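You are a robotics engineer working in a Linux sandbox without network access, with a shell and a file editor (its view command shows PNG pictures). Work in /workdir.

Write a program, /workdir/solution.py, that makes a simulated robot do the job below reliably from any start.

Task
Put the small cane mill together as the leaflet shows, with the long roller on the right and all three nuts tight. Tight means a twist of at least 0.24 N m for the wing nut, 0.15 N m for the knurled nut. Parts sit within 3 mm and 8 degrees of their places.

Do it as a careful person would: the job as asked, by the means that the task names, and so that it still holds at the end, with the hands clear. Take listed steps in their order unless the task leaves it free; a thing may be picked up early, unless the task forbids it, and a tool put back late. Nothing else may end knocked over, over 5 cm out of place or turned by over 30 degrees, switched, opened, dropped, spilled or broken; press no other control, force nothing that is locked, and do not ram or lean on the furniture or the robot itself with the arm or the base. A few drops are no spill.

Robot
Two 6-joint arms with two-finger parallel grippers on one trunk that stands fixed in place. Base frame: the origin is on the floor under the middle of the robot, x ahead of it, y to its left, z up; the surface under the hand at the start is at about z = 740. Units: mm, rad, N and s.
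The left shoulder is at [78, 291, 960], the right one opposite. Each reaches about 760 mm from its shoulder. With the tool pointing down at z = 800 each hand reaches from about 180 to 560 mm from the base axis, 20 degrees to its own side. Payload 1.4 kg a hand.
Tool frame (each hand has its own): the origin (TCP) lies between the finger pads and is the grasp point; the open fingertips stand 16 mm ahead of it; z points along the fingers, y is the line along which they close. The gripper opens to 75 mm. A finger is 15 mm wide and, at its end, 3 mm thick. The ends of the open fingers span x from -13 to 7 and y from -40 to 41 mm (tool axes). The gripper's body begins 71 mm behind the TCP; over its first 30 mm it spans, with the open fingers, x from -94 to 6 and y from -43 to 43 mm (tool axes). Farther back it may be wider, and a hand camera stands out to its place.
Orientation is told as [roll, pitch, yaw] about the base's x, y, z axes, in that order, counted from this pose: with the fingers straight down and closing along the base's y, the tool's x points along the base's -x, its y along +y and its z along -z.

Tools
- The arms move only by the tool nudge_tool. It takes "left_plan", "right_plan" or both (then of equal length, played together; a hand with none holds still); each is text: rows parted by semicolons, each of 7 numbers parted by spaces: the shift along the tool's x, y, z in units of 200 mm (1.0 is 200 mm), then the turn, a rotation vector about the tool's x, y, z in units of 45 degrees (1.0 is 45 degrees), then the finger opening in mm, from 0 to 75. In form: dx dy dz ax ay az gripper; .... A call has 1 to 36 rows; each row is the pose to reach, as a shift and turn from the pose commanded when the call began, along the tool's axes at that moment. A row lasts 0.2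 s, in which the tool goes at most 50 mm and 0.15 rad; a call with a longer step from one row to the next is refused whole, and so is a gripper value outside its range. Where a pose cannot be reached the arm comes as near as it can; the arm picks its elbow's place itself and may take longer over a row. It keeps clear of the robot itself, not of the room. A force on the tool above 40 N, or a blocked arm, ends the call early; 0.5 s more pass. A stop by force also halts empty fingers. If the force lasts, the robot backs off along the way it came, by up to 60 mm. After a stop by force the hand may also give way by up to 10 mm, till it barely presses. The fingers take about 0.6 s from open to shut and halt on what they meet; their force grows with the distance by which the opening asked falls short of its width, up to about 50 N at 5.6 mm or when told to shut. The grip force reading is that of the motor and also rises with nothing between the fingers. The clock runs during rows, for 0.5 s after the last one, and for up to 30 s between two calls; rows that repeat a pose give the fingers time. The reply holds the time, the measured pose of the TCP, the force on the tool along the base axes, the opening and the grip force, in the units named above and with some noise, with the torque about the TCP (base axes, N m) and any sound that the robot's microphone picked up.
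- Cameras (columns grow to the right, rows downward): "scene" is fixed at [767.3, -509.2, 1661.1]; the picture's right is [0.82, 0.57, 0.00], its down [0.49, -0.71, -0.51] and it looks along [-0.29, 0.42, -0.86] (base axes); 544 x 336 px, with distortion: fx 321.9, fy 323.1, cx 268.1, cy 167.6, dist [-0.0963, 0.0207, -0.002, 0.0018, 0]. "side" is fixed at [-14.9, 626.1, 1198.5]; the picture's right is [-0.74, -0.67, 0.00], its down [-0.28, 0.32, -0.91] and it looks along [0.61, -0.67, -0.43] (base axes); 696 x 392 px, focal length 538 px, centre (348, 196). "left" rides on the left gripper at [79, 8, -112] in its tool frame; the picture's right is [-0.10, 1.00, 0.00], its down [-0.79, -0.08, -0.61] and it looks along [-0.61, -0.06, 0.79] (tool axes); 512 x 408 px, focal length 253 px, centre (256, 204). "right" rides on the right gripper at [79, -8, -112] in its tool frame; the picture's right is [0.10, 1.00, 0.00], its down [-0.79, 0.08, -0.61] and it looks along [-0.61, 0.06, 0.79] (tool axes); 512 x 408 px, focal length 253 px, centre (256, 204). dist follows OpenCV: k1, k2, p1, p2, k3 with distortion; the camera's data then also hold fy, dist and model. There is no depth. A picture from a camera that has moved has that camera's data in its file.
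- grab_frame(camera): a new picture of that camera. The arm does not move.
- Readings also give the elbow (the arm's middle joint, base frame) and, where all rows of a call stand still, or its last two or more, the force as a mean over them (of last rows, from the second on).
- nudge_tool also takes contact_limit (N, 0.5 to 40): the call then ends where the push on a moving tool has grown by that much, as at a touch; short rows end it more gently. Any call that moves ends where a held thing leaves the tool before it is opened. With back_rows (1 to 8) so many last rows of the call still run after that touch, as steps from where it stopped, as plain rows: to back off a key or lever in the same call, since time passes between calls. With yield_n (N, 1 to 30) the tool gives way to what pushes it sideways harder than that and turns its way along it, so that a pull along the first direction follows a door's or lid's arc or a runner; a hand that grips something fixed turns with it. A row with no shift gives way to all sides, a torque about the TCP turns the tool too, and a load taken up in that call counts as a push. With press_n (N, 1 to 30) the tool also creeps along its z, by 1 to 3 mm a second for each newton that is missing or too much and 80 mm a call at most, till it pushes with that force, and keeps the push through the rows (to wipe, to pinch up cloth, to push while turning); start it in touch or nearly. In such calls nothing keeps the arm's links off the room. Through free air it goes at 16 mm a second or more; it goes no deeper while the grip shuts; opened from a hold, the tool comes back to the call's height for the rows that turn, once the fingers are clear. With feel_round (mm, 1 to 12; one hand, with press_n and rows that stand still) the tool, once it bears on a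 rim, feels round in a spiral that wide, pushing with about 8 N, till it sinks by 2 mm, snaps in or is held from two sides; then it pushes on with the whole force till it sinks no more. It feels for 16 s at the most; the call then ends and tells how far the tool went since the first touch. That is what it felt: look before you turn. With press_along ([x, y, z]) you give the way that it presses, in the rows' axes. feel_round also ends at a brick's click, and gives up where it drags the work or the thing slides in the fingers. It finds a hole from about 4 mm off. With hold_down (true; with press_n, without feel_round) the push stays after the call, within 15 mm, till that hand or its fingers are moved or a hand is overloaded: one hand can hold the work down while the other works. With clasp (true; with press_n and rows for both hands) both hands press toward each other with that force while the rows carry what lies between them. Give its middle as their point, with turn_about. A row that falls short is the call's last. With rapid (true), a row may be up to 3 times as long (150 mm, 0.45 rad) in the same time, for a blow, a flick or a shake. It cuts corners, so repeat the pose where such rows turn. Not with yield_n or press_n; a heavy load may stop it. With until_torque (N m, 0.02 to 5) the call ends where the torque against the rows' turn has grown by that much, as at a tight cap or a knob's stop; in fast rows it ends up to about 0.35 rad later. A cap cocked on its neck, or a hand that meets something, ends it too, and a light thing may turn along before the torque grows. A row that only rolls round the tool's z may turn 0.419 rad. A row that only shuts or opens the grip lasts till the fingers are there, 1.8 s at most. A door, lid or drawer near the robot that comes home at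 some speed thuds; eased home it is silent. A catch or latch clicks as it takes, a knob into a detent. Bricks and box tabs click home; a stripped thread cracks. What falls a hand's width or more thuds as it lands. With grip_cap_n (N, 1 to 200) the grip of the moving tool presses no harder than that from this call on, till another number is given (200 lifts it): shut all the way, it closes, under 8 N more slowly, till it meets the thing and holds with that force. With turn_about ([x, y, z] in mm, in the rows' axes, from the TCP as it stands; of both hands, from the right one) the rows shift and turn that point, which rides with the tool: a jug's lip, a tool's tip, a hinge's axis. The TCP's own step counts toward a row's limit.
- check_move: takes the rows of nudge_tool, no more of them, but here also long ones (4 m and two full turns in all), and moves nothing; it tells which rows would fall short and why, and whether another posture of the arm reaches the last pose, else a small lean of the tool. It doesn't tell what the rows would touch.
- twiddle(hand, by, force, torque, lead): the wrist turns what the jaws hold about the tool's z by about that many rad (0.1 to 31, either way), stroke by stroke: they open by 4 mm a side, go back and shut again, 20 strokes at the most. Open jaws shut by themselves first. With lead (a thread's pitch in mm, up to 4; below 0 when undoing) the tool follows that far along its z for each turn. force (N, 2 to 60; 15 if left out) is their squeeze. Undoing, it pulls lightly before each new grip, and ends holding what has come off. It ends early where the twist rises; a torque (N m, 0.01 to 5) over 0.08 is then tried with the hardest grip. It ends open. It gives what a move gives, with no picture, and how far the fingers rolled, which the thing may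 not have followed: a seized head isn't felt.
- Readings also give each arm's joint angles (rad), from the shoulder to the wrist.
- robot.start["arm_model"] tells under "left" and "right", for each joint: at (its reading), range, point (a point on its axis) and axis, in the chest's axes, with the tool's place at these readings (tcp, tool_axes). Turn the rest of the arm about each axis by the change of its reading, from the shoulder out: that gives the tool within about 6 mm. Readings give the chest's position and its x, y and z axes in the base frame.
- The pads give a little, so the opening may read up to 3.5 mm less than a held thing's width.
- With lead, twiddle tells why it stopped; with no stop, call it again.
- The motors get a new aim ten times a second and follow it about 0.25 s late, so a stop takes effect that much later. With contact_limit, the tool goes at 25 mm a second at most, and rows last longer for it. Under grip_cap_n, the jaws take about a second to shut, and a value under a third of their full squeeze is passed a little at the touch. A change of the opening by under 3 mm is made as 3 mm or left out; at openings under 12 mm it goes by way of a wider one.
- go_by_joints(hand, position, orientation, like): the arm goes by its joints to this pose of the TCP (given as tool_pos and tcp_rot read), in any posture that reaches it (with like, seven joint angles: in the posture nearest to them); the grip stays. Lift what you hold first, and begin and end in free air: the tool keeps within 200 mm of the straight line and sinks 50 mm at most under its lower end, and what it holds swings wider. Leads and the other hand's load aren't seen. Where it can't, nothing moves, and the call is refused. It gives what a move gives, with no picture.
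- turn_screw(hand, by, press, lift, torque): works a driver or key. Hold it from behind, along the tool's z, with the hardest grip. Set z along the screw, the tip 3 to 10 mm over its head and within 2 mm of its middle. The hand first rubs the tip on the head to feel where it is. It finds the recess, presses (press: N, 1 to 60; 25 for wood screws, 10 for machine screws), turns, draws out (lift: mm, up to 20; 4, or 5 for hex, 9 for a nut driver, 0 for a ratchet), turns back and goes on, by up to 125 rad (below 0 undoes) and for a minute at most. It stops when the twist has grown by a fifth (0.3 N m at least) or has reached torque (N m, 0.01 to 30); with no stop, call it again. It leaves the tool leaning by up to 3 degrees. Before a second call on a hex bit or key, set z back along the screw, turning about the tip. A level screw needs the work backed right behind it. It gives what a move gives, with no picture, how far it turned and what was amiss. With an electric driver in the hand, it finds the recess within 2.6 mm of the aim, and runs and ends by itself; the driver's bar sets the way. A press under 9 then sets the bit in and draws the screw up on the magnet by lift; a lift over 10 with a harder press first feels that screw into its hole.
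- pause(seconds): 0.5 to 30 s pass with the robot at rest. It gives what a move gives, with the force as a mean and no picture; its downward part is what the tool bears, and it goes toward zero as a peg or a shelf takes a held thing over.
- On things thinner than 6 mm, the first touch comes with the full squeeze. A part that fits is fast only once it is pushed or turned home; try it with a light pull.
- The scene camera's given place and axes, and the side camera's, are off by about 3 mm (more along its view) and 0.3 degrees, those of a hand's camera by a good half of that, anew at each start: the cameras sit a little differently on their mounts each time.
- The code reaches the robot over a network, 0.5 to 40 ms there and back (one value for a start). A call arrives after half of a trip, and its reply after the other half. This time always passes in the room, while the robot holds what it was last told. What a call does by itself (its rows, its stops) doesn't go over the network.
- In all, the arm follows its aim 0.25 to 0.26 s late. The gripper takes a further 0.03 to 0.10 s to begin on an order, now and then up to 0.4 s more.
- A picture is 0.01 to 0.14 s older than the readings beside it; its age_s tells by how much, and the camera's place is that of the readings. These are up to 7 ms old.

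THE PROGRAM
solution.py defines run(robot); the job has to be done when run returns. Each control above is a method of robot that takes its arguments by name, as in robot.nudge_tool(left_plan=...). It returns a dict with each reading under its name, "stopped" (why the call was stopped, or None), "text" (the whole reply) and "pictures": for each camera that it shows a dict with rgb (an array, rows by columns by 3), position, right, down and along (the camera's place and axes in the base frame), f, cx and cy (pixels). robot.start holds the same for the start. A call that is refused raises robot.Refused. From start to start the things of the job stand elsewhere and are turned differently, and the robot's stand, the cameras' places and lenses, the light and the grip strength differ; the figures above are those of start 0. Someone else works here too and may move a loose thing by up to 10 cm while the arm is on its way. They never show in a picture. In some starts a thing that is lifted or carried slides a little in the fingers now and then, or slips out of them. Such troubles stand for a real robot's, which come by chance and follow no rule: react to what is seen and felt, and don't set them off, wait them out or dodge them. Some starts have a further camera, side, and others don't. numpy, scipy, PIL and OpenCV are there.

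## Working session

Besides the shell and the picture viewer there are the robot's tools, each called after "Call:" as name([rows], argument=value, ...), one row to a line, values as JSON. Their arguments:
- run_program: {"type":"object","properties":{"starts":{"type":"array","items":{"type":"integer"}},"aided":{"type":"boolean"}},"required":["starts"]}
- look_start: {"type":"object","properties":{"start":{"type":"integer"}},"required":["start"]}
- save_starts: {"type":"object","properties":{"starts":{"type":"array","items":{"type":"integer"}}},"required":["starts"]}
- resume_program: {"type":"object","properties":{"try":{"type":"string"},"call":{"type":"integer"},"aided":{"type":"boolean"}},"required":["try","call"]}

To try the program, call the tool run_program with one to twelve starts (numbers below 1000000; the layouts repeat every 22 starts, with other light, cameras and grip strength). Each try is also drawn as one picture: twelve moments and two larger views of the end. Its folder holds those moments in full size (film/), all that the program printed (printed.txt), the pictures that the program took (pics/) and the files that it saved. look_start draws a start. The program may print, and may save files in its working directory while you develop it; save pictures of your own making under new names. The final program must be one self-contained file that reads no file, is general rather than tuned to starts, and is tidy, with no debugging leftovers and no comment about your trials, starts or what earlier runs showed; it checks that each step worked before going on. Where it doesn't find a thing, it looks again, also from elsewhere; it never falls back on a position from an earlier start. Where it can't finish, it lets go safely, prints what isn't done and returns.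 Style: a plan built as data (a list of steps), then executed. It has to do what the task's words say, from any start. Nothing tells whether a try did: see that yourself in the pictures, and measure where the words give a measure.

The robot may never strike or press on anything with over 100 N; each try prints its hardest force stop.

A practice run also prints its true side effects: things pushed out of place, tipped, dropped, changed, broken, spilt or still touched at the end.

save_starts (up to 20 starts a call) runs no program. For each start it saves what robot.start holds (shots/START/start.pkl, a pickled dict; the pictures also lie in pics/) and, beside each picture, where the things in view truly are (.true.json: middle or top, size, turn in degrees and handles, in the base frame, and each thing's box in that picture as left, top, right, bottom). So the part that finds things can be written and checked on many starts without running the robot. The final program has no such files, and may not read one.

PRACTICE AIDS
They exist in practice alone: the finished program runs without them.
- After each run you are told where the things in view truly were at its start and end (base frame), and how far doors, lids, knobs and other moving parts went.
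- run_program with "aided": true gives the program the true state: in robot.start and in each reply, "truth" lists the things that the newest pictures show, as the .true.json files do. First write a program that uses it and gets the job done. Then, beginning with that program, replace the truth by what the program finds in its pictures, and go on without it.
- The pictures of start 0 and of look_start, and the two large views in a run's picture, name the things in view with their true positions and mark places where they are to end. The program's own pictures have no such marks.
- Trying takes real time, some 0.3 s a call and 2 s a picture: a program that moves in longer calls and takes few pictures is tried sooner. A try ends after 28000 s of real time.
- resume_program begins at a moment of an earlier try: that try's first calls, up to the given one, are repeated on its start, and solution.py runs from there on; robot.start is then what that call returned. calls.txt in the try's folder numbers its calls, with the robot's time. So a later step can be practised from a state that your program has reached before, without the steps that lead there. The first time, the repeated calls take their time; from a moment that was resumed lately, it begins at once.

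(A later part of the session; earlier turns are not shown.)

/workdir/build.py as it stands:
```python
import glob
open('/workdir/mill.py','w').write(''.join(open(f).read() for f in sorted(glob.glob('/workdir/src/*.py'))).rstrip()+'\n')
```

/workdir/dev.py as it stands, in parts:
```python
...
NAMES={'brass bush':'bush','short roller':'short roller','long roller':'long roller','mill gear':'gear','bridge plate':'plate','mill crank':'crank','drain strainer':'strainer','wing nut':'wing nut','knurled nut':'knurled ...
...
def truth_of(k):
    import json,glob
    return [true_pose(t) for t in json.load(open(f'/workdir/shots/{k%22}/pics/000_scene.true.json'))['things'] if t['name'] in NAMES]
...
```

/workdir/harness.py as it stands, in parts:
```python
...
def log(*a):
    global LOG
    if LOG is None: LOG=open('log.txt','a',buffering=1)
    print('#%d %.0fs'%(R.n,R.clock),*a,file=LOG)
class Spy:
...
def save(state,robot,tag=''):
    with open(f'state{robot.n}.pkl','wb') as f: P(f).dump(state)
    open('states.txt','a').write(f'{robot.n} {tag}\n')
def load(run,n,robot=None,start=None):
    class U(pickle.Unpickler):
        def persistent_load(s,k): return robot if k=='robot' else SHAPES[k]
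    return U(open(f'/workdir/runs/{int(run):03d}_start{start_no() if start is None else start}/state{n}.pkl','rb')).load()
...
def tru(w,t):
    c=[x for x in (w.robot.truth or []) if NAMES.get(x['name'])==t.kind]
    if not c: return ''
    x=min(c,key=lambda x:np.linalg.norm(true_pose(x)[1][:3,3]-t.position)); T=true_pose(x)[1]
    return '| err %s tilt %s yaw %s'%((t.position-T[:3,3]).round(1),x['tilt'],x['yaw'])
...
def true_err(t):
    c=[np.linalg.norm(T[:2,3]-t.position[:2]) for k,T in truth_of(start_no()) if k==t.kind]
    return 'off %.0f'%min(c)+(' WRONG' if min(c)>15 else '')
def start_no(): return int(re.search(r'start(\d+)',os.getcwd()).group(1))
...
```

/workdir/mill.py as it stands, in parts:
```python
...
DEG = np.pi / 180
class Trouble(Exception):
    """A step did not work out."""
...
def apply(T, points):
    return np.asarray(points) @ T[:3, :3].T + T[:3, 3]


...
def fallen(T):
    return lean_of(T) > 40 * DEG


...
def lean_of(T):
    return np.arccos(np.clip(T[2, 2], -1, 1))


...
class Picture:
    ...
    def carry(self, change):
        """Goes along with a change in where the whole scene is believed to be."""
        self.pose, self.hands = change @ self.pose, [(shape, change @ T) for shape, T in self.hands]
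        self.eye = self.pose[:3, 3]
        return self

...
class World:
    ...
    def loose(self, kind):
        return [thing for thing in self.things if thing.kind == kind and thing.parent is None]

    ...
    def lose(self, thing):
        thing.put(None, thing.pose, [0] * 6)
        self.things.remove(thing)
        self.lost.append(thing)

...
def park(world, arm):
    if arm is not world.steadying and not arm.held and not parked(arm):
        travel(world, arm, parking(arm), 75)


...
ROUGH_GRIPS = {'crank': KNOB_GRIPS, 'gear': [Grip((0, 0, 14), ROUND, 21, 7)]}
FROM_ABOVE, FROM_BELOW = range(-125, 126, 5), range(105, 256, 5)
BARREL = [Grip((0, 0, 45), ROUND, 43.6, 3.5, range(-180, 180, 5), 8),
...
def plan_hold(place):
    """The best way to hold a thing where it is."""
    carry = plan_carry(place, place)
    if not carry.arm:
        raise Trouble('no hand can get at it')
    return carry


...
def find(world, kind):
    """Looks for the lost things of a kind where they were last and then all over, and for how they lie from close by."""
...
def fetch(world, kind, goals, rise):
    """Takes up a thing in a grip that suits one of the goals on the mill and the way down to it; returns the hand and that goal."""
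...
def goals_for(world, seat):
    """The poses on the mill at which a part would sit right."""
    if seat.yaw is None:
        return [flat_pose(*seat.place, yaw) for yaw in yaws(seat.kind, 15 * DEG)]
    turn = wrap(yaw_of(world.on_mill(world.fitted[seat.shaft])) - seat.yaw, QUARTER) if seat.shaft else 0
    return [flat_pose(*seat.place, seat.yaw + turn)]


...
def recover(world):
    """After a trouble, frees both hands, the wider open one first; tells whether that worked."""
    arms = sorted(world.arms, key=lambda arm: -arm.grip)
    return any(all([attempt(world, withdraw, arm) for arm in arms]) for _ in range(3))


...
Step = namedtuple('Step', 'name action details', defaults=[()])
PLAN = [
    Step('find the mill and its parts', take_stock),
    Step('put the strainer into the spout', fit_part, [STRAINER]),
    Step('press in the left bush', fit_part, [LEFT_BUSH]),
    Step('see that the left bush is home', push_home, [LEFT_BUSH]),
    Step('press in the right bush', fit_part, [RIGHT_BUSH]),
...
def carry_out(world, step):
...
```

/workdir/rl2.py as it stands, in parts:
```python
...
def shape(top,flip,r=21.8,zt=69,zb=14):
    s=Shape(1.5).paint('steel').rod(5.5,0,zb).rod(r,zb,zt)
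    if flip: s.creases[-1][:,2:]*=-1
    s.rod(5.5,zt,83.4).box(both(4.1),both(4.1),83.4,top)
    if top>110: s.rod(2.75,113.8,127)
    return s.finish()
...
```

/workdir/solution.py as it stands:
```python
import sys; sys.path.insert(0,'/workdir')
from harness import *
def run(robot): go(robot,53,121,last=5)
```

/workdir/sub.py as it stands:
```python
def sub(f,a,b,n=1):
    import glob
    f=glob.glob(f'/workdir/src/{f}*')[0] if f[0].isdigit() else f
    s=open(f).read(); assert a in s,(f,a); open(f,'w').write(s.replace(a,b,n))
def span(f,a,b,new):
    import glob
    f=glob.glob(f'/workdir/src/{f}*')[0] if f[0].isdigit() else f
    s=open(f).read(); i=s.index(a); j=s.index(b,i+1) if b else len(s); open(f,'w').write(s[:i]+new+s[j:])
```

View /workdir/v/a.png

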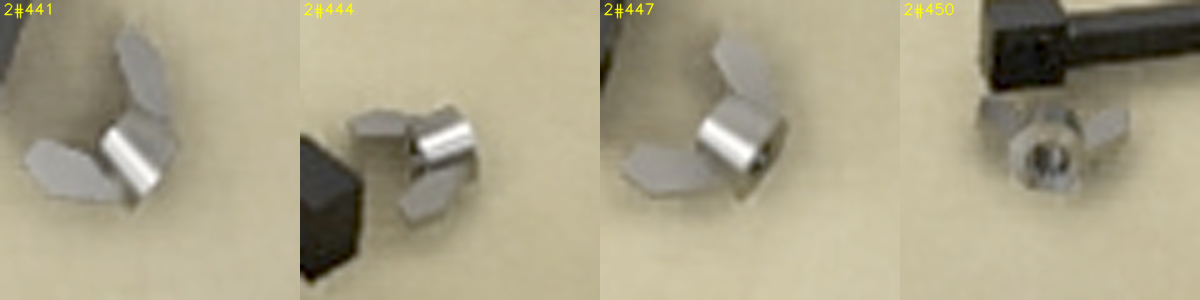

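```bash
cd /workdir && grep -v "travel\|ease\|shoot\|glide" runs/059_start16/log.txt | cut -c1-175 | sed -n 8,75p
```

```text
#137 210s set_grip l 0.0 moved [ 0.  -0.   0.2] F [-1.  -0.1  0.4] open 23.8
#138 210s look l bush  OK 0.67/154 mill 0.59 [-16.2 185.9  -0.2] lean 0.2 yaw -1 | err [-3.5  2.6  0.1] tilt 1 yaw -106.0
#139 213s lift l 35.0 moved [-1.8  0.4 33.7] F [ 2.7  0.1 -1.6] open 23.8
#140 213s look l bush uns OK 0.69/153 mill 0.60 [-17.7 186.5  34.3] lean 0.1 yaw 0 | err [-2.8  2.2  0.6] tilt 1 yaw -106.0
#142 217s STOPPED stopped in row 7 (left hand): the held thing left the tool; the commanded pose is now the measured one
#142 217s key heard thud
#150 229s found bush [502. 137. 753.] yaw 167 lean 68 dir 168 off 3 | err [ 6.2 -0.5 11.5] tilt 68 yaw -101.0
#150 229s still lost []
#159 244s found bush [502. 138. 754.] yaw 168 lean 68 dir 169 off 3 | err [ 5.9 -0.2 11.9] tilt 68 yaw -101.0
#159 244s still lost []
#162 251s look l bush uns OK 0.90/166 mill 0.65 [-17.1 184.3   7.8] lean 67.7 yaw 169 | err [ 5.7  0.1 12.1] tilt 68 yaw -101.0
#162 251s TAKE bush left cost 2.3 at [516. 135. 748.] head -11 tilt 48 goal [340. 240. 740.] lean 68>0 tilt -20 width 25.2
#165 258s look l bush  OK 0.85/127 mill 0.56 [-16.8 184.3   7.4] lean 67.7 yaw 169 | err [ 5.9  0.  11.7] tilt 68 yaw -101.0
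#168 262s look l bush  OK 0.73/64 mill 0.65 [-16.8 184.4   7.4] lean 67.6 yaw 169 | err [ 5.9  0.2 11.7] tilt 68 yaw -101.0
#170 266s look l bush  OK 0.73/66 mill 0.54 [-16.8 184.5   7.4] lean 67.6 yaw 169 | err [ 5.9  0.2 11.7] tilt 68 yaw -101.0
#171 267s set_grip l 0.0 moved [ 0.1 -0.1  0.1] F [-0.5  0.8 -1. ] open 24.1
#172 267s look l bush  OK 0.78/51 mill 0.55 [-16.8 184.4   7.3] lean 67.5 yaw 169 | err [ 6.9  0.1 11.6] tilt 69 yaw -101.0
#173 270s lift l 35.0 moved [-0.1 -0.4 35.9] F [-1.2  0.  -0.5] open 24.1
#174 270s look l bush uns OK 0.74/134 mill 0.60 [-16.8 184.1  43.3] lean 68.3 yaw 169 | err [ 7.  -0.2 11.6] tilt 69 yaw -101.0
#177 277s look l bush uns OK 0.83/133 mill 0.48 [-192.5  288.5   26.5] lean 0.6 yaw 165 | err [-4.5  1.8  3. ] tilt 2 yaw -106.0
#179 282s dip l 9.3 moved [-1.7  0.  -1.8] F [-3.1  0.5  5.9] open 24.1
#181 287s lift l 27.9 moved [-0.9 -0.1 26.2] F [ 2.   0.2 -1. ] open 41.9
#184 290s found bush [340. 241. 755.] yaw -1 lean 0 dir 0 off 207 WRONG | err [-3.6  2.6  0. ] tilt 0 yaw -105.0
#184 290s still lost []
#193 307s found bush [340. 241. 755.] yaw 0 lean 0 dir 0 off 208 WRONG | err [-3.7  2.9  0. ] tilt 0 yaw -105.0
#193 307s still lost []
#198 322s look r bush uns OK 0.69/179 mill 0.00 [-192.7  292.1   -0.5] lean 0.9 yaw 1 | err [-3.9  5.3  0.1] tilt 0 yaw -105.0
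#198 322s TAKE bush right cost 2.1 at [340. 243. 740.] head 61 tilt 40 goal [532. -73. 781.] lean 1>0 tilt 40 width 25.2
#201 325s look r bush  OK 0.69/180 mill 0.00 [-192.8  291.8   -0.3] lean 0.7 yaw -0 | err [-4.   5.   0.3] tilt 0 yaw -105.0
#204 330s look r bush  OK 0.61/179 mill 0.00 [-192.8  291.8   -0.2] lean 0.8 yaw -0 | err [-3.9  5.1  0.3] tilt 0 yaw -105.0
#206 333s look r bush  OK 0.64/182 mill 0.00 [-192.9  291.8   -0.1] lean 0.9 yaw 0 | err [-4.   5.1  0.4] tilt 0 yaw -105.0
#207 335s set_grip r 0.0 moved [-0.1  0.2  0.2] F [-1.5 -3.   0.8] open 24.8
#208 335s look r bush  OK 0.62/158 mill 0.00 [-192.9  291.8   -0.1] lean 0.9 yaw -2 | err [-4.   5.1  0.4] tilt 0 yaw -105.0
#210 340s lift r 35.0 moved [-0.7  1.6 39.7] F [ 1.5  4.5 -0.2] open 24.8
#211 340s look r bush uns OK 0.65/160 mill 0.00 [-192.   293.2   39.9] lean 0.4 yaw -2 | err [-3.1  5.5  0.4] tilt 0 yaw -105.0
#214 349s look r bush uns OK 0.60/160 mill 0.47 [ -1.3 -16.8  78.3] lean 0.9 yaw -89 | err [ 0.8 -1.1 -0.5] tilt 1 yaw 167.0
#218 358s look r bush  OK 0.48/159 mill 0.40 [ -0.6 -24.9  60.5] lean 0.2 yaw -90 | err [ 0.4 -1.  -1.3] tilt 1 yaw 166.0
#219 358s look l bush  OK 0.49/73 mill 0.57 [ -3.6 -23.4  61.8] lean 0.1 yaw -89 | err [-2.7  0.5 -0. ] tilt 1 yaw 166.0
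#220 362s miss 1.08
#221 365s miss 0.52
#222 365s look r bush  OK 0.53/163 mill 0.40 [  0.6 -22.5  55. ] lean 0.0 yaw -90 | err [-2.5  0.4  0.3] tilt 1 yaw 165.0
#223 365s look l bush  OK 0.48/75 mill 0.56 [  0.2 -22.3  55.1] lean 0.1 yaw -89 | err [-2.9  0.6  0.4] tilt 1 yaw 165.0
#223 365s miss 1.28
#224 368s miss 2.00
#225 372s miss 1.24
#226 375s miss 1.69
#227 378s miss 0.77
#228 378s look r bush  OK 0.49/165 mill 0.40 [  1.5 -23.6  53.4] lean 0.1 yaw -90 | err [-3.6  0.3  0.7] tilt 1 yaw 164.0
#229 378s look l bush  OK 0.52/74 mill 0.56 [  1.3 -23.6  53.5] lean 0.2 yaw -90 | err [-3.8  0.4  0.8] tilt 1 yaw 164.0
#229 378s miss 0.78
#230 380s dip r 8.2 moved [-1.3  0.3 -4. ] F [-5.2 -3.5  2.9] open 24.8
#231 380s look r bush  OK 0.41/137 mill 0.42 [  0.  -24.4  49.3] lean 0.6 yaw -90 | err [-3.2  0.6  0.6] tilt 2 yaw 164.0
#232 380s look l bush  OK 0.54/61 mill 0.55 [  0.1 -24.4  49.1] lean 0.7 yaw -90 | err [-3.1  0.6  0.5] tilt 2 yaw 164.0
#235 385s press r 30.0 moved [-0.8 -0.1 -8.4] F [-3.6 -2.9 -1.4] open 24.8
#236 385s look r bush uns OK 0.63/97 mill 0.39 [ -0.6 -24.2  40.4] lean 0.7 yaw -91 | err [-3.9  0.8 -0.3] tilt 0 yaw 164.0
#237 385s look l bush  OK 0.60/37 mill 0.55 [ -0.7 -24.1  40.5] lean 0.7 yaw -92 | err [-3.9  0.9 -0.2] tilt 0 yaw 164.0
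#239 390s lift r 23.9 moved [-1.4 -2.  18.6] F [ 3.   3.2 -1. ] open 42.6
#240 390s look r bush  OK 0.58/123 mill 0.41 [ -0.4 -24.3  40.1] lean 0.6 yaw -90 | err [-3.6  0.8 -0.5] tilt 0 yaw 164.0
#241 390s look l bush  OK 0.46/61 mill 0.57 [ -0.2 -24.3  40.1] lean 0.4 yaw -90 | err [-3.4  0.8 -0.5] tilt 0 yaw 164.0
#241 390s ===== 5 see that the right bush is home
```

```bash
cd /workdir && cat > probe7.py <<'EOF'
from harness import *
import harness
CALL={1:339,2:351,4:345,6:367}
SEATS={s.details[0].kind:s.details[0]._replace(shaft=None) for s in PLAN if s.action is fit_part}
class Done(Exception): pass
def rightings(w,kinds):
    robot=w.robot; take0=mill.take
    for kind in kinds:
        log('=====',kind); n=robot.n; seat=SEATS[kind]
        def step(w):
            pn=mill.plan_next
            def g(w,t,*a):
                if not fallen(t.pose): raise Done
                return pn(w,t,*a)
            mill.plan_next=g; hide=[t for t in w.loose(kind) if not fallen(t.pose)]
            for t in hide: t.kind+='_'
            try: fetch(w,kind,goals_for(w,seat),40)
            except Done: pass
            finally:
                mill.plan_next=pn
                for t in hide: t.kind=kind
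        if not any(fallen(t.pose) for t in w.loose(kind)): continue
        ok=mill.carry_out(w,Step(kind,step))
        print(kind,ok,n,robot.n,[(apply(t.pose,t.shape.heart).round(0).tolist(),round(lean_of(t.pose)/DEG)) for t in w.loose(kind)],[(x['centre'],x['tilt']) for x in robot.truth if NAMES.get(x['name'])==kind])
        recover(w); save((w,1),robot,kind)
def run(robot):
    n=CALL[start_no()]; robot=harness.R=Spy(robot,n); w,k=load(55,n,robot); w.robot=robot; w.tried=[]
    for t in list(w.things):
        if t.kind not in('mill','plate','rest','block'): w.lose(t)
    for kind in ['long roller','short roller','crank','gear','strainer','bush','knurled nut','wing nut']:
        try: find(w,kind)
        except Trouble as e: print(e)
    for a in w.arms: park(w,a)
    save((w,1),robot,'found')
    rightings(w,['crank','wing nut','long roller','strainer','bush','bush','short roller'])
EOF
python3 - <<'EOF'
from sub import *
sub('harness.py',"c=[x for x in (w.robot.truth or []) if NAMES.get(x['name'])==t.kind]","c=[x for x in (w.robot.truth or []) if NAMES.get(x['name'])==t.kind.strip('_')]")
sub('harness.py',"for k,T in truth_of(start_no()) if k==t.kind]\n    return 'off %.0f'%min(c)+(' WRONG' if min(c)>15 else '')","for k,T in truth_of(start_no()) if k==t.kind]\n    return 'off %.0f'%min(c)+(' WRONG' if min(c)>15 and R.n<60 else '')")
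sub('probe7.py',"t.kind+='_'","t.kind=Hid(kind)")
sub('probe7.py',"class Done","class Hid(str):\n    __hash__=str.__hash__\n    def __eq__(s,o): return sys._getframe(1).f_code.co_name not in('loose',) and str(s)==str(o)\nclass Done")
EOF
printf "import sys; sys.path.insert(0,'/workdir')\nfrom probe7 import run\n" > solution.py
```

```text
(no output)
```

Call:
resume_program(try="055_start2", call=351, aided=true)

```text
start 2: the program ran to its end; ended at 2141 s after 804 calls; force stops 0; side effects: none; picture: runs/060_start2/film.png
truly, at the start (base frame, mm): brass bush middle [446.0, 17.0, 750.0], turned -67.0 degrees; short roller middle [642.0, 193.0, 799.0], turned -87.0 degrees; mill gear middle [627.0, -189.0, 749.0], turned -100.0 degrees; brass bush middle [547.0, 159.0, 750.0], turned -82.0 degrees; long roller middle [646.0, 121.0, 811.0], turned -87.0 degrees; mill gear middle [615.0, -278.0, 749.0], turned -91.0 degrees; bridge plate middle [471.0, 197.0, 757.0], turned -97.0 degrees; mill crank middle [533.0, -265.0, 770.0], turned -85.0 degrees; drain strainer middle [560.0, 289.0, 755.0], turned -106.0 degrees; wing nut middle [445.0, -175.0, 750.0], turned -55.0 degrees; wing nut middle [394.0, -233.0, 750.0], turned 7.0 degrees; knurled nut middle [567.0, -366.0, 747.0], turned -97.0 degrees; bridge rest middle [471.0, 197.0, 746.0], turned -97.0 degrees; drilled block middle [644.0, 157.0, 751.0], turned -87.0 degrees
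truly, at the end (base frame, mm): brass bush middle [467.0, 19.0, 752.0], turned -65.0 degrees; short roller middle [639.0, 193.0, 799.0], turned -74.0 degrees; mill gear middle [622.0, -191.0, 749.0], turned -99.0 degrees; brass bush middle [352.0, 181.0, 750.0], turned -76.0 degrees; long roller middle [645.0, 122.0, 811.0], turned 111.0 degrees; mill gear middle [613.0, -279.0, 749.0], turned -89.0 degrees; bridge plate middle [467.0, 197.0, 757.0], turned -97.0 degrees; mill crank middle [398.0, -412.0, 770.0], turned -118.0 degrees; drain strainer middle [370.0, 424.0, 755.0], turned -148.0 degrees; wing nut middle [445.0, -175.0, 750.0], turned -58.0 degrees; wing nut middle [375.0, -243.0, 747.0], turned -19.0 degrees; knurled nut middle [567.0, -367.0, 747.0], turned -97.0 degrees; bridge rest middle [466.0, 197.0, 746.0], turned -98.0 degrees
crank True 431 507 [([388.0, -421.0, 745.0], 0)] []
  no hand reaches the wing nut
  no hand reaches the wing nut
  no hand reaches the wing nut
  no hand reaches the wing nut
  no hand reaches the wing nut
wing nut False 510 510 [([517.0, 167.0, 749.0], 99), ([437.0, -174.0, 745.0], 0)] []
long roller True 510 609 [([635.0, 127.0, 790.0], 0)] []
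strainer True 612 687 [([354.0, 427.0, 754.0], 1)] []
  the fingers shut to 24 mm on the bush
  the fingers shut to 25 mm on the bush
bush True 690 830 [([458.0, 31.0, 754.0], 70), ([339.0, 182.0, 755.0], 0)] [([464.0, 27.0, 752.0], 68), ([352.0, 181.0, 750.0], 0)]
  the fingers shut to 24 mm on the bush
  the fingers shut to 24 mm on the bush
  the fingers shut to 24 mm on the bush
  the fingers shut to 24 mm on the bush
  the fingers shut to 24 mm on the bush
bush False 833 1041 [([338.0, 182.0, 755.0], 0)] [([467.0, 19.0, 752.0], 68), ([352.0, 181.0, 750.0], 0)]
short roller True 1041 1152 [([627.0, 197.0, 790.0], 0)] [([639.0, 193.0, 799.0], 0)]
```

```bash
cd /workdir; cat runs/060_start2/states.txt; grep "TAKE\|TROUBLE\|found\|=====\|STOPPED\|key\|set_grip" runs/060_start2/log.txt | cut -c1-165
```

```text
431 found
510 crank
510 wing nut
612 long roller
690 strainer
833 bush
1041 bush
1155 short roller
#354 510s found strainer [648. 334. 756.] yaw -37 lean 179 dir 161 off 99 
#354 510s found bush [455.  32. 753.] yaw 29 lean 69 dir 29 off 8 
#354 510s found bush [587. 121. 745.] yaw -72 lean 178 dir -36 off 55 
#354 510s found short roller [695. 203. 761.] yaw 4 lean 95 dir 3 off 14 
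#354 510s found long roller [495. 149. 761.] yaw 93 lean 92 dir 103 off 142 
#354 510s found wing nut [455.  38. 745.] yaw 101 lean 0 dir 0 off 213 
#354 510s found gear [ 613. -187.  744.] yaw -9 lean 0 dir 0 off 14 
#354 510s found gear [ 605. -274.  744.] yaw 92 lean 0 dir 0 off 11 
#363 547s found wing nut [516. 171. 749.] yaw -82 lean 107 dir -175 off 355 
#363 547s found strainer [649. 334. 756.] yaw 122 lean 179 dir 61 off 99 
#372 572s found crank [ 432. -220.  750.] yaw -4 lean 96 dir 86 off 157 
#372 572s found bush [455.  32. 754.] yaw 32 lean 70 dir 30 off 9 
#381 593s found knurled nut [ 560. -369.  747.] yaw 0 lean 0 dir 0 off 7 
#381 593s found bush [587. 122. 745.] yaw -75 lean 177 dir -37 off 54 
#390 609s found short roller [690. 208. 767.] yaw 2 lean 97 dir 1 off 16 
#399 637s found long roller [496. 149. 760.] yaw 94 lean 90 dir 103 off 142 
#408 664s found wing nut [ 437. -174.  745.] yaw -55 lean 0 dir 0 off 8 
#419 690s found gear [ 614. -188.  744.] yaw 81 lean 0 dir 0 off 13 
#429 712s found gear [ 607. -276.  744.] yaw 1 lean 0 dir 0 off 8 
#431 717s ===== crank
#434 723s TAKE crank right cost 2.7 at [ 372. -222.  751.] head 87 tilt 36 goal [ 335. -179.  751.] lean 89>89 tilt 36 width 22.4
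#445 749s set_grip r 0.0 moved [ 0.3 -0.5  0.1] F [-4.9  0.8  0. ] open 21.6
#458 774s found crank [ 338. -241.  751.] yaw -89 lean 88 dir 0 off 198 
#467 790s found crank [ 337. -241.  751.] yaw -90 lean 89 dir -0 off 198 
#470 796s TAKE crank right cost 2.9 at [ 333. -181.  751.] head 0 tilt -24 goal [ 419. -367.  742.] lean 89>12 tilt 53 width 22.4
#481 821s set_grip r 0.0 moved [0.1 0.4 0.1] F [-4.8 -0.3 -0.2] open 21.8
#494 848s found crank [ 388. -420.  745.] yaw -117 lean 0 dir -0 off 190 
#503 863s found crank [ 389. -421.  745.] yaw -117 lean 0 dir -0 off 190 
#510 882s ===== wing nut
#510 882s TROUBLE no hand reaches the wing nut @ fetch
#510 882s TROUBLE no hand reaches the wing nut @ fetch
#510 882s TROUBLE no hand reaches the wing nut @ fetch
#510 882s TROUBLE no hand reaches the wing nut @ fetch
#510 882s TROUBLE no hand reaches the wing nut @ fetch
#510 882s ===== long roller
#513 887s TAKE long roller left cost 0.3 at [505. 108. 759.] head 14 tilt 16 goal [319.  84. 762.] lean 88>90 tilt 25 width 55.3
#530 915s set_grip l 0.0 moved [ 0.3 -0.6  0.2] F [-0.8 -0.6  0.4] open 56.3
#543 937s found long roller [337. 121. 760.] yaw 46 lean 89 dir 60 off 332 
#552 958s found long roller [336. 121. 760.] yaw 46 lean 87 dir 61 off 332 
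#557 978s TAKE long roller left cost 6.6 at [315.  86. 763.] head 59 tilt -27 goal [634. 126. 747.] lean 92>0 tilt 65 width 43.6
#566 998s set_grip l 0.0 moved [ 0.6 -0.2  0.3] F [-1.2  0.4  0.3] open 43.4
#597 1062s found long roller [634. 126. 790.] yaw 107 lean 0 dir 0 off 13 
#606 1079s found long roller [634. 126. 790.] yaw 109 lean 0 dir 0 off 13 
#612 1102s ===== strainer
#615 1108s TAKE strainer left cost 2.9 at [647. 335. 770.] head -13 tilt 50 goal [352. 427. 761.] lean 179>105 tilt -25 width 28.6
#626 1130s set_grip l 0.0 moved [ 0.1 -0.5  0.1] F [-2.3  0.2  0.3] open 27.4
#639 1155s found strainer [340. 418. 755.] yaw -149 lean 90 dir -149 off 249 
#648 1171s found strainer [340. 419. 755.] yaw -148 lean 89 dir -148 off 249 
#651 1180s TAKE strainer left cost 2.5 at [348. 425. 753.] head 32 tilt 42 goal [343. 422. 743.] lean 82>15 tilt -25 width 28.6
#662 1205s set_grip l 0.0 moved [ 0.2 -0.3  0.1] F [-0.3  1.  -0.5] open 27.2
#675 1229s found strainer [354. 426. 754.] yaw 1 lean 0 dir 0 off 248 
#684 1245s found strainer [354. 426. 754.] yaw 0 lean 0 dir 0 off 248 
#690 1259s ===== bush
#693 1267s TAKE bush right cost 1.8 at [444.  26. 748.] head 25 tilt 38 goal [328. 113. 748.] lean 68>68 tilt 37 width 16.5
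#704 1287s set_grip r 0.0 moved [1.  1.6 1.9] F [ 0.9 -0.4 -0.5] open 24.1
#706 1292s TROUBLE the fingers shut to 24 mm on the bush @ grasp < take < fetch
#712 1305s found bush [470.  27. 754.] yaw -2 lean 65 dir -0 off 14 
#721 1320s found bush [461.  25. 753.] yaw 23 lean 70 dir 19 off 4 
#724 1325s TAKE bush left cost 1.5 at [447.  21. 748.] head 12 tilt 38 goal [328. 113. 748.] lean 68>68 tilt 37 width 16.5
#735 1343s set_grip l 0.0 moved [0.2 0.1 0.1] F [-1.7  1.2  0.5] open 24.6
#737 1348s TROUBLE the fingers shut to 25 mm on the bush @ grasp < take < fetch
#743 1361s found bush [457.  30. 753.] yaw 28 lean 71 dir 26 off 7 
#752 1376s found bush [458.  31. 754.] yaw 26 lean 69 dir 27 off 7 
#755 1384s TAKE bush left cost 5.5 at [587. 121. 760.] head 1 tilt 40 goal [397. 313. 757.] lean 180>104 tilt -36 width 16.5
#768 1408s set_grip l 0.0 moved [ 0.   0.1 -0. ] F [ 5.7 -1.5  0. ] open 16.8
#782 1436s found bush [387. 310. 753.] yaw -135 lean 68 dir -135 off 220 | err [-8.6  8.1 15.8] tilt 69 yaw -35.0
#791 1452s found bush [387. 310. 754.] yaw -133 lean 68 dir -135 off 220 | err [-8.6  8.  15.9] tilt 69 yaw -35.0
#794 1457s TAKE bush left cost 2.5 at [397. 320. 748.] head 45 tilt 48 goal [340. 180. 740.] lean 68>0 tilt -20 width 25.2
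#805 1474s set_grip l 0.0 moved [ 0.  -0.3  0.1] F [0.5 0.8 0. ] open 24.1
#818 1498s found bush [338. 182. 755.] yaw -0 lean 0 dir 0 off 197 | err [-13.6   1.    0. ] tilt 0 yaw -76.0
#827 1513s found bush [339. 182. 755.] yaw -0 lean 0 dir 0 off 197 | err [-13.4   1.    0. ] tilt 0 yaw -76.0
#833 1526s ===== bush
#836 1532s TAKE bush right cost 2.0 at [445.  24. 748.] head 22 tilt 37 goal [328. 113. 748.] lean 69>68 tilt 37 width 16.5
#851 1565s set_grip r 0.0 moved [0.2 0.7 0.4] F [1.7 3.  0.3] open 24.1
#853 1570s TROUBLE the fingers shut to 24 mm on the bush @ grasp < take < fetch
#859 1583s found bush [462.  24. 754.] yaw 17 lean 70 dir 16 off 4 | err [-19.4  -0.9  16.5] tilt 69 yaw -66.0
#868 1598s found bush [462.  24. 754.] yaw 8 lean 69 dir 11 off 4 | err [-19.3   0.   16.1] tilt 69 yaw -66.0
#871 1602s TAKE bush left cost 1.7 at [447.  21. 748.] head 12 tilt 37 goal [328. 113. 748.] lean 68>68 tilt 37 width 16.5
#878 1614s set_grip l 0.0 moved [ 0.  -0.1  0.3] F [ 2.8 -2.1  0.2] open 24.1
#880 1619s TROUBLE the fingers shut to 24 mm on the bush @ grasp < take < fetch
#886 1632s found bush [463.  23. 754.] yaw 20 lean 66 dir 17 off 4 | err [-17.4  -0.7  15.7] tilt 69 yaw -67.0
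#895 1646s found bush [461.  22. 753.] yaw 11 lean 78 dir 11 off 3 | err [-20.6  -0.4  17.3] tilt 69 yaw -67.0
#900 1659s TAKE bush right cost 2.9 at [448.  20. 748.] head 14 tilt 45 goal [340. 106. 748.] lean 70>68 tilt 47 width 16.5
#911 1679s set_grip r 0.0 moved [-0.3  0.4  0.1] F [0.4 1.4 0.3] open 23.8
#913 1684s TROUBLE the fingers shut to 24 mm on the bush @ grasp < take < fetch
#919 1697s found bush [463.  24. 754.] yaw 20 lean 66 dir 16 off 5 | err [-17.2  -0.4  15.5] tilt 69 yaw -67.0
#928 1712s found bush [460.  22. 752.] yaw 6 lean 84 dir 6 off 4 | err [-22.2   0.6  18.7] tilt 69 yaw -67.0
#931 1716s TAKE bush left cost 2.7 at [448.  20. 747.] head 12 tilt 46 goal [340. 134. 748.] lean 69>68 tilt 47 width 16.5
#942 1735s set_grip l 0.0 moved [ 0.1 -0.2  0.2] F [-1.3  1.1  0.5] open 23.8
#944 1740s TROUBLE the fingers shut to 24 mm on the bush @ grasp < take < fetch
#1013 1841s found bush [470.  25. 753.] yaw -172 lean 103 dir -172 off 40 | err [17.4  6.4 24.8] tilt 69 yaw -67.0
#1022 1858s found bush [461.  23. 753.] yaw 9 lean 77 dir 9 off 4 | err [-20.8   0.1  17.2] tilt 69 yaw -67.0
#1027 1872s TAKE bush right cost 3.0 at [448.  21. 747.] head 12 tilt 37 goal [328. 113. 748.] lean 68>68 tilt 37 width 16.5
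#1036 1888s set_grip r 0.0 moved [ 0.3 -0.4  0.1] F [-3.3 -3.1  0.1] open 24.1
#1038 1894s TROUBLE the fingers shut to 24 mm on the bush @ grasp < take < fetch
#1041 1902s ===== short roller
#1044 1908s TAKE short roller left cost 4.1 at [649. 201. 768.] head 4 tilt 45 goal [304. 279. 762.] lean 95>90 tilt 50 width 43.6
#1057 1930s set_grip l 0.0 moved [0.3 0.3 0.3] F [-1.4  0.1  0.1] open 43.4
#1071 1958s found short roller [346. 289. 761.] yaw 27 lean 93 dir 31 off 340 | err [-57.9 -24.6  31.7] tilt 90 yaw -60.0
#1080 1978s found short roller [345. 289. 761.] yaw 28 lean 90 dir 32 off 341 | err [-58.6 -25.4  29.8] tilt 90 yaw -60.0
#1083 1993s TAKE short roller left cost 6.3 at [310. 268. 761.] head 30 tilt -32 goal [628. 198. 748.] lean 92>0 tilt 60 width 43.6
#1094 2013s set_grip l 0.0 moved [0.2 0.5 0.1] F [2.6 1.2 0.6] open 43.7
#1131 2091s found bush [460.  21. 753.] yaw 4 lean 77 dir 2 off 4 | err [-21.8   1.9  17.9] tilt 68 yaw -65.0
#1131 2091s found short roller [628. 198. 790.] yaw 109 lean 0 dir 0 off 15 | err [-11.5   4.7  -0.1] tilt 0 yaw -74.0
#1140 2109s found bush [463.  21. 754.] yaw 17 lean 64 dir 12 off 4 | err [-17.1  -0.6  15.3] tilt 68 yaw -65.0
#1149 2124s found short roller [628. 198. 790.] yaw 16 lean 0 dir 0 off 15 | err [-11.3   4.6  -0. ] tilt 0 yaw -74.0
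```

```bash
cd /workdir && python3 - <<'EOF'
from sub import *
sub('75','range(105, 256, 5)','range(140, 236, 5)')
sub('80','''        if not carry.arm:
            raise Trouble(f'no hand reaches the {kind}')''','''        if not carry.arm:
            world.lose(thing)
            raise Trouble(f'no hand reaches the {kind}')''')
sub('probe7.py','''    for t in list(w.things):
        if t.kind not in('mill','plate','rest','block'): w.lose(t)
    for kind in ['long roller','short roller','crank','gear','strainer','bush','knurled nut','wing nut']:
        try''','''    for kind in ['long roller','short roller','crank','gear','strainer','bush','knurled nut','wing nut']:
        for t in w.loose(kind): w.lose(t)
        try''')
sub('probe7.py',"['crank','wing nut','long roller','strainer','bush','bush','short roller']","{2:['wing nut','bush'],4:['long roller','crank','bush','short roller','bush','strainer'],6:['strainer','bush','bush','short roller','long roller','crank']}[start_no()]")
EOF
python3 build.py
```

```text
(no output)
```

Call:
resume_program(try="055_start2", call=351, aided=true)

```text
start 2: the program ran to its end; ended at 1061 s after 276 calls; force stops 0; side effects: none; picture: runs/061_start2/film.png
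truly, at the start (base frame, mm): brass bush middle [446.0, 17.0, 750.0], turned -67.0 degrees; short roller middle [642.0, 193.0, 799.0], turned -87.0 degrees; mill gear middle [627.0, -189.0, 749.0], turned -100.0 degrees; brass bush middle [547.0, 159.0, 750.0], turned -82.0 degrees; long roller middle [646.0, 121.0, 811.0], turned -87.0 degrees; mill gear middle [615.0, -278.0, 749.0], turned -91.0 degrees; bridge plate middle [471.0, 197.0, 757.0], turned -97.0 degrees; mill crank middle [533.0, -265.0, 770.0], turned -85.0 degrees; drain strainer middle [560.0, 289.0, 755.0], turned -106.0 degrees; wing nut middle [445.0, -175.0, 750.0], turned -55.0 degrees; wing nut middle [394.0, -233.0, 750.0], turned 7.0 degrees; knurled nut middle [567.0, -366.0, 747.0], turned -97.0 degrees; bridge rest middle [471.0, 197.0, 746.0], turned -97.0 degrees; drilled block middle [644.0, 157.0, 751.0], turned -87.0 degrees
truly, at the end (base frame, mm): brass bush middle [462.0, 28.0, 752.0], turned -63.0 degrees; short roller middle [713.0, 199.0, 764.0], turned -89.0 degrees; mill gear middle [622.0, -191.0, 749.0], turned -99.0 degrees; brass bush middle [356.0, 419.0, 750.0], turned -34.0 degrees; long roller middle [502.0, 167.0, 762.0], turned -168.0 degrees; mill gear middle [613.0, -279.0, 749.0], turned -89.0 degrees; bridge plate middle [467.0, 197.0, 757.0], turned -97.0 degrees; mill crank middle [436.0, -197.0, 751.0], turned -3.0 degrees; drain strainer middle [661.0, 328.0, 755.0], turned -29.0 degrees; wing nut middle [445.0, -175.0, 750.0], turned -56.0 degrees; wing nut middle [347.0, 112.0, 750.0], turned -33.0 degrees; knurled nut middle [567.0, -367.0, 747.0], turned -97.0 degrees; bridge rest middle [466.0, 197.0, 746.0], turned -98.0 degrees
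wing nut True 483 526 [([440.0, -175.0, 745.0], 0), ([336.0, 110.0, 745.0], 1)] []
  the fingers do not get to the bush
bush True 529 624 [([457.0, 32.0, 754.0], 68), ([339.0, 420.0, 755.0], 1)] [([462.0, 28.0, 752.0], 68), ([356.0, 419.0, 750.0], 0)]
```

```bash
cd /workdir; grep "TAKE\|TROUBLE\|=====\|STOPPED\|key\|set_grip" runs/061_start2/log.txt | cut -c1-165; n=$(grep -n "do not get" runs/061_start2/log.txt | head -1 | cut -d: -f1); sed -n $((n-18)),${n}p runs/061_start2/log.txt | cut -c1-170
```

```text
#483 780s ===== wing nut
#486 784s TAKE wing nut right cost 3.1 at [ 367. -259.  749.] head 67 tilt -11 goal [338. 117. 745.] lean 96>35 tilt 50 width 36
#497 802s set_grip r 0.0 moved [-0.1 -0.1  0.2] F [0.3 0.  0.2] open 34.7
#529 875s ===== bush
#532 882s TAKE bush left cost 3.8 at [588. 122. 759.] head 3 tilt 39 goal [347. 373. 757.] lean 179>104 tilt -36 width 16.5
#548 910s TROUBLE the fingers do not get to the bush @ reach < grasp < take < fetch
#554 925s TAKE bush left cost 5.2 at [588. 122. 759.] head 6 tilt 39 goal [347. 373. 757.] lean 179>104 tilt -36 width 16.5
#565 945s set_grip l 0.0 moved [0.1 0.  0.1] F [-0.3 -0.7  0.6] open 16.8
#590 992s TAKE bush left cost 2.5 at [351. 375. 748.] head 45 tilt 48 goal [340. 420. 740.] lean 68>0 tilt -20 width 25.2
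#599 1008s set_grip l 0.0 moved [ 0.1 -0.5 -0.1] F [-0.9 -0.4  0.4] open 24.4
#531 882s travel l [582. 121. 816.] miss [-2.  3. -1.] cpu 0.6 sim 6
#532 882s look l bush uns OK 0.61/210 mill 0.50 [ 64.5 168.4  18.8] lean 178.8 yaw 75 
#532 882s TAKE bush left cost 3.8 at [588. 122. 759.] head 3 tilt 39 goal [347. 373. 757.] lean 179>104 tilt -36 width 16.5
#534 888s travel l [582. 121. 789.] miss [-6.  2. -7.] cpu 1.1 sim 6
#535 888s look l bush  OK 0.61/203 mill 0.46 [ 64.6 168.5  18.7] lean 179.1 yaw 80 
#536 890s glide l  moved [ 2.7 -0.3 -2.7] F [ 0.2  0.5 -0.9] open 38.1
#537 893s ease l miss [-7.9  3.3 -8.9] [1.3 1.9 0.7] trail [3. 9. 8. 6. 7. 2.] w 0.0 q3 1.44
#538 893s look l bush  OK 0.56/153 mill 0.52 [ 64.6 168.5  18.7] lean 179.3 yaw 93 
#539 897s ease l miss [-6.5  1.1 -7.8] [0.9 1.1 0.3] trail [ 0.  6.  6.  2.  3. -0.] w 0.0 q3 1.45
#540 897s look l bush  OK 0.55/153 mill 0.48 [ 64.6 168.5  18.6] lean 179.3 yaw 90 
#541 900s ease l miss [-3.6  1.9 -3.3] [0.6 0.8 0.5] trail [-0.  5.  6. -2.  0. -2.] w 0.0 q3 1.44
#542 900s look l bush  OK 0.58/204 mill 0.50 [ 64.5 168.5  18.7] lean 179.4 yaw 99 
#543 903s ease l miss [-2.7  2.8 -3.5] [0.4 0.7 0.4] trail [ 0.  4.  5. -5. -1. -3.] w 0.0 q3 1.44
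#544 903s look l bush  OK 0.62/204 mill 0.53 [ 64.5 168.4  18.7] lean 179.5 yaw 95 
#545 907s ease l miss [-2.9  1.6 -2.7] [0.4 0.6 0.3] trail [ 0.  3.  5. -7. -2. -4.] w 0.0 q3 1.43
#546 907s look l bush  OK 0.62/204 mill 0.54 [ 64.4 168.5  18.7] lean 179.6 yaw 97 
#547 910s ease l miss [-3.2  0.4 -2.3] [ 0.3  0.7 -0. ] trail [ -0.   3.   4. -10.  -2.  -4.] w 0.0 q3 1.44
#548 910s look l bush  OK 0.57/204 mill 0.37 [ 64.4 168.4  18.7] lean 179.6 yaw 89 
#548 910s TROUBLE the fingers do not get to the bush @ reach < grasp < take < fetch
```

```bash
cd /workdir; python3 build.py; wc -l mill.py src/*.py; cat full.py; cat harness.py; ls runs | tail -8
```

```text
  2369 mill.py
    32 src/00_head.py
   154 src/10_geometry.py
   306 src/20_shapes.py
   207 src/30_sight.py
    99 src/40_belief.py
   247 src/50_arm.py
   294 src/60_world.py
   208 src/70_routes.py
   171 src/75_grips.py
   172 src/80_handling.py
   206 src/85_fitting.py
   156 src/90_nuts.py
   117 src/95_plan.py
  4738 total
import sys; sys.path.insert(0,'/workdir')
from harness import *
def run(robot): go(robot)
from dev import *
import io,json,re,traceback,functools
LOG=None; R=None
def log(*a):
    global LOG
    if LOG is None: LOG=open('log.txt','a',buffering=1)
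    print('#%d %.0fs'%(R.n,R.clock),*a,file=LOG)
class Spy:
    def __init__(s,r,n=0): s.r,s.n,s.start,s.Refused,s.truth,s.last,s.clock=r,n,r.start,r.Refused,r.start.get('truth'),None,0; s.wait=0; s.cpu=time.process_time(); s.worst=0
    def __getattr__(s,k):
        f=getattr(s.r,k)
        def g(**kw):
            s.n+=1; t=time.time(); c=time.process_time()-s.cpu
            if c>15: log('cpu gap %.0f'%c)
            try: r=f(**kw)
            except s.Refused as e: log('REFUSED',k,e); raise
            finally: s.wait+=time.time()-t; s.cpu=time.process_time()
            s.truth=r.get('truth') or s.truth
            if 'clock' in r: s.clock=r['clock']; s.last=r
            if r.get('stopped'): log('STOPPED',r['stopped'])
            for key in r:
                if key not in KEYS and key!='taken' and 'joints allow' not in key and 'mean force' not in key and 'stops so far' not in key and 'every row' not in key and 'stopped in row' not in key: log('key',key,str(r[key])[:200])
            return r
        return g
KEYS={'clock','stopped','text','pictures','truth','chest position','chest axes'}|{a+'_'+b for a in('left','right') for b in('tool_pos','tcp_rot','force','moment','opening','finger_force','joint angles','elbow')}
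class P(pickle.Pickler):
    def persistent_id(s,o):
        if isinstance(o,Spy): return 'robot'
        if isinstance(o,Shape): return next(k for k,v in SHAPES.items() if v is o)
def save(state,robot,tag=''):
    with open(f'state{robot.n}.pkl','wb') as f: P(f).dump(state)
    open('states.txt','a').write(f'{robot.n} {tag}\n')
def load(run,n,robot=None,start=None):
    class U(pickle.Unpickler):
        def persistent_load(s,k): return robot if k=='robot' else SHAPES[k]
    return U(open(f'/workdir/runs/{int(run):03d}_start{start_no() if start is None else start}/state{n}.pkl','rb')).load()
def dump(w,p,arm,focus,shares):
    with open('looks.pkl','ab') as f: pickle.dump(dict(png=cv2.imencode('.jpg',p.rgb[:,:,::-1],[1,95,cv2.IMWRITE_JPEG_SAMPLING_FACTOR,cv2.IMWRITE_JPEG_SAMPLING_FACTOR_444])[1],lens=dict(f=p.focal,cx=p.middle[0]+.5,cy=p.middle[1]+.5),n=w.robot.n,side=arm.side,cam=p.camera.pose,shares=shares,truth=w.robot.truth if w.robot.start.get('truth') else None,focus=[(t.kind,t.pose) for t in focus],things=[(t.kind,t.pose) for t in w.things if t.kind[0]!='x'],hands=[(t.kind,t.pose) for a in w.arms for t in a.parts if not(t.kind=='camera' and a is arm)]),f)
def tru(w,t):
    c=[x for x in (w.robot.truth or []) if NAMES.get(x['name'])==t.kind.strip('_')]
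    if not c: return ''
    x=min(c,key=lambda x:np.linalg.norm(true_pose(x)[1][:3,3]-t.position)); T=true_pose(x)[1]
    return '| err %s tilt %s yaw %s'%((t.position-T[:3,3]).round(1),x['tilt'],x['yaw'])
def rel(w,t):
    T=w.on_mill(t); return '%s lean %.1f yaw %.0f'%(T[:3,3].round(1),lean_of(T)/DEG,yaw_of(T)/DEG)
S=dict(pic=None,fits=[],inlook=False)
def wrap_(owner,name):
    def deco(g):
        f=getattr(owner,name); h=lambda *a,**k: g(f,*a,**k); h.__name__=name; setattr(owner,name,h); return h
    return deco
@wrap_(World,'shoot')
def _(f,w,arm,but=None):
    S['fits']=[]; p=S['pic']=f(w,arm,but)
    if not S['inlook']: dump(w,p,arm,[],[]); log('shoot',arm.side,' '.join('%s %.2f'%(k[:4],v) for k,v in S['fits']))
    return p
@wrap_(World,'learn')
def _(f,w,p,t,fit):
    if fit: S['fits'].append((t.kind,fit.share))
    return f(w,p,t,fit)
@wrap_(World,'share_shown')
def _(f,w,p,t,fit):
    S['fit']=fit; return f(w,p,t,fit)
@wrap_(World,'look')
def _(f,w,arm,t,settled=True):
    S['inlook']=True
    try: r=f(w,arm,t,settled)
    finally: S['inlook']=False
    fit=S['fit']; dump(w,S['pic'],arm,[t],[fit and fit.share]); S['pic']=None
    log('look',arm.side[0],t.kind,'' if settled else 'uns','OK' if r else 'NO',fit and '%.2f/%d'%(fit.share,fit.count),'mill %.2f'%dict(S['fits']).get('mill',0),rel(w,t),tru(w,t))
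    return r
@wrap_(World,'search')
def _(f,w,pics):
    before=list(w.lost); f(w,pics)
    for t in before:
        if t not in w.lost: log('found',t.kind,apply(t.pose,t.shape.heart).round(0),'yaw %.0f lean %.0f dir %.0f'%(yaw_of(t.pose)/DEG,lean_of(t.pose)/DEG,np.arctan2(t.pose[1,2],t.pose[0,2])/DEG),true_err(t),tru(w,t))
    log('still lost',[t.kind for t in w.lost])
def true_err(t):
    c=[np.linalg.norm(T[:2,3]-t.position[:2]) for k,T in truth_of(start_no()) if k==t.kind]
    return 'off %.0f'%min(c)+(' WRONG' if min(c)>15 and R.n<60 else '')
def start_no(): return int(re.search(r'start(\d+)',os.getcwd()).group(1))
@wrap_(Arm,'ease')
def _(f,a,goal):
    f(a,goal); d=difference(pose(goal[:3,3]),pose(a.position,a.pose[:3,:3]@goal[:3,:3].T))
    log('ease',a.side[0],'miss',d[:3].round(1),(d[3:]/DEG).round(1),'trail',(a.trail*1e3).round(0),'w %.1f'%a.weight,'q3 %.2f'%a.q[2])
for name in ('dip','press','lift','set_grip','glide'):
    @wrap_(Arm,name)
    def _(f,a,*x,name=name,**k):
        z=a.position; f(a,*x,**k); log(name,a.side[0],'' if name=='glide' else '%.1f'%x[0],'moved',(a.position-z).round(1),'F',a.force,'open',a.opening)
@wrap_(Arm,'drag')
def _(f,a,*x,**k):
    z=a.position; h=heading_of(a.pose); r=f(a,*x,**k); log('drag',a.side[0],'moved',(a.position-z).round(1),'turn %.0f'%(wrap(heading_of(a.pose)-h)/DEG),'F',a.force,'M',a.moment,'open',a.opening); return r
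@wrap_(Insertion,'miss')
def _(f,i):
    r=f(i); log('miss %.2f'%r); return r
@wrap_(mill,'take')
def _(f,w,t,c):
    T=upright(t.pose)@c.tool; log('TAKE',t.kind,c.arm.side,'cost %.1f'%c.cost,'at',t.position.round(0),'head %.0f tilt %.0f'%(heading_of(T)/DEG,tilt_of(T)/DEG),'goal',c.goal[:3,3].round(0),'lean %.0f>%.0f'%(lean_of(t.pose)/DEG,lean_of(c.goal)/DEG),'tilt %.0f'%(tilt_of(c.goal@c.tool)/DEG),'width',c.grip.width); return f(w,t,c)
@wrap_(mill,'travel')
def _(f,w,a,goal,*x):
    t=time.process_time(); n=R.clock; f(w,a,goal,*x); log('travel',a.side[0],goal[:3,3].round(0),'miss',(a.position-goal[:3,3]).round(0),'cpu %.1f sim %.0f'%(time.process_time()-t,R.clock-n))
@wrap_(mill,'attempt')
def _(f,w,action,*d):
    def g(w,*d):
        try: action(w,*d)
        except Trouble as e: log('TROUBLE',e,'@',' < '.join(x.name for x in traceback.extract_tb(e.__traceback__)[::-1] if 'mill.py' in x.filename)); raise
    return f(w,g,*d)
def go(robot,run=None,call=0,first=None,last=99,before=None):
    global R
    R=robot=Spy(robot,call); t0=time.time()
    if run is None: w,k=World(robot,[s.details[0].kind for s in PLAN if s.action is fit_part]),0
    else: w,k=load(run,call,robot); w.robot=robot
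    if before: before(w)
    for k in range(k if first is None else first,min(last+1,len(PLAN))):
        step=PLAN[k]; log('=====',k,step.name); c,n=robot.clock,robot.n
        try: ok=mill.carry_out(w,step)
        except Exception: log(traceback.format_exc()); print(traceback.format_exc()[-900:]); return w
        print(k,'ok' if ok else 'FAILED','#%d %.0fs'%(robot.n,robot.clock),end='; ' if ok else '\n')
        if not ok: give_up(w); break
        save((w,k+1),robot,step.name)
    print('\nreal %.0f s, waited %.0f, cpu %.0f'%(time.time()-t0,robot.wait,time.process_time()))
    return w
055_start4
055_start6
056_start2
057_start4
058_start1
059_start16
060_start2
061_start2
```

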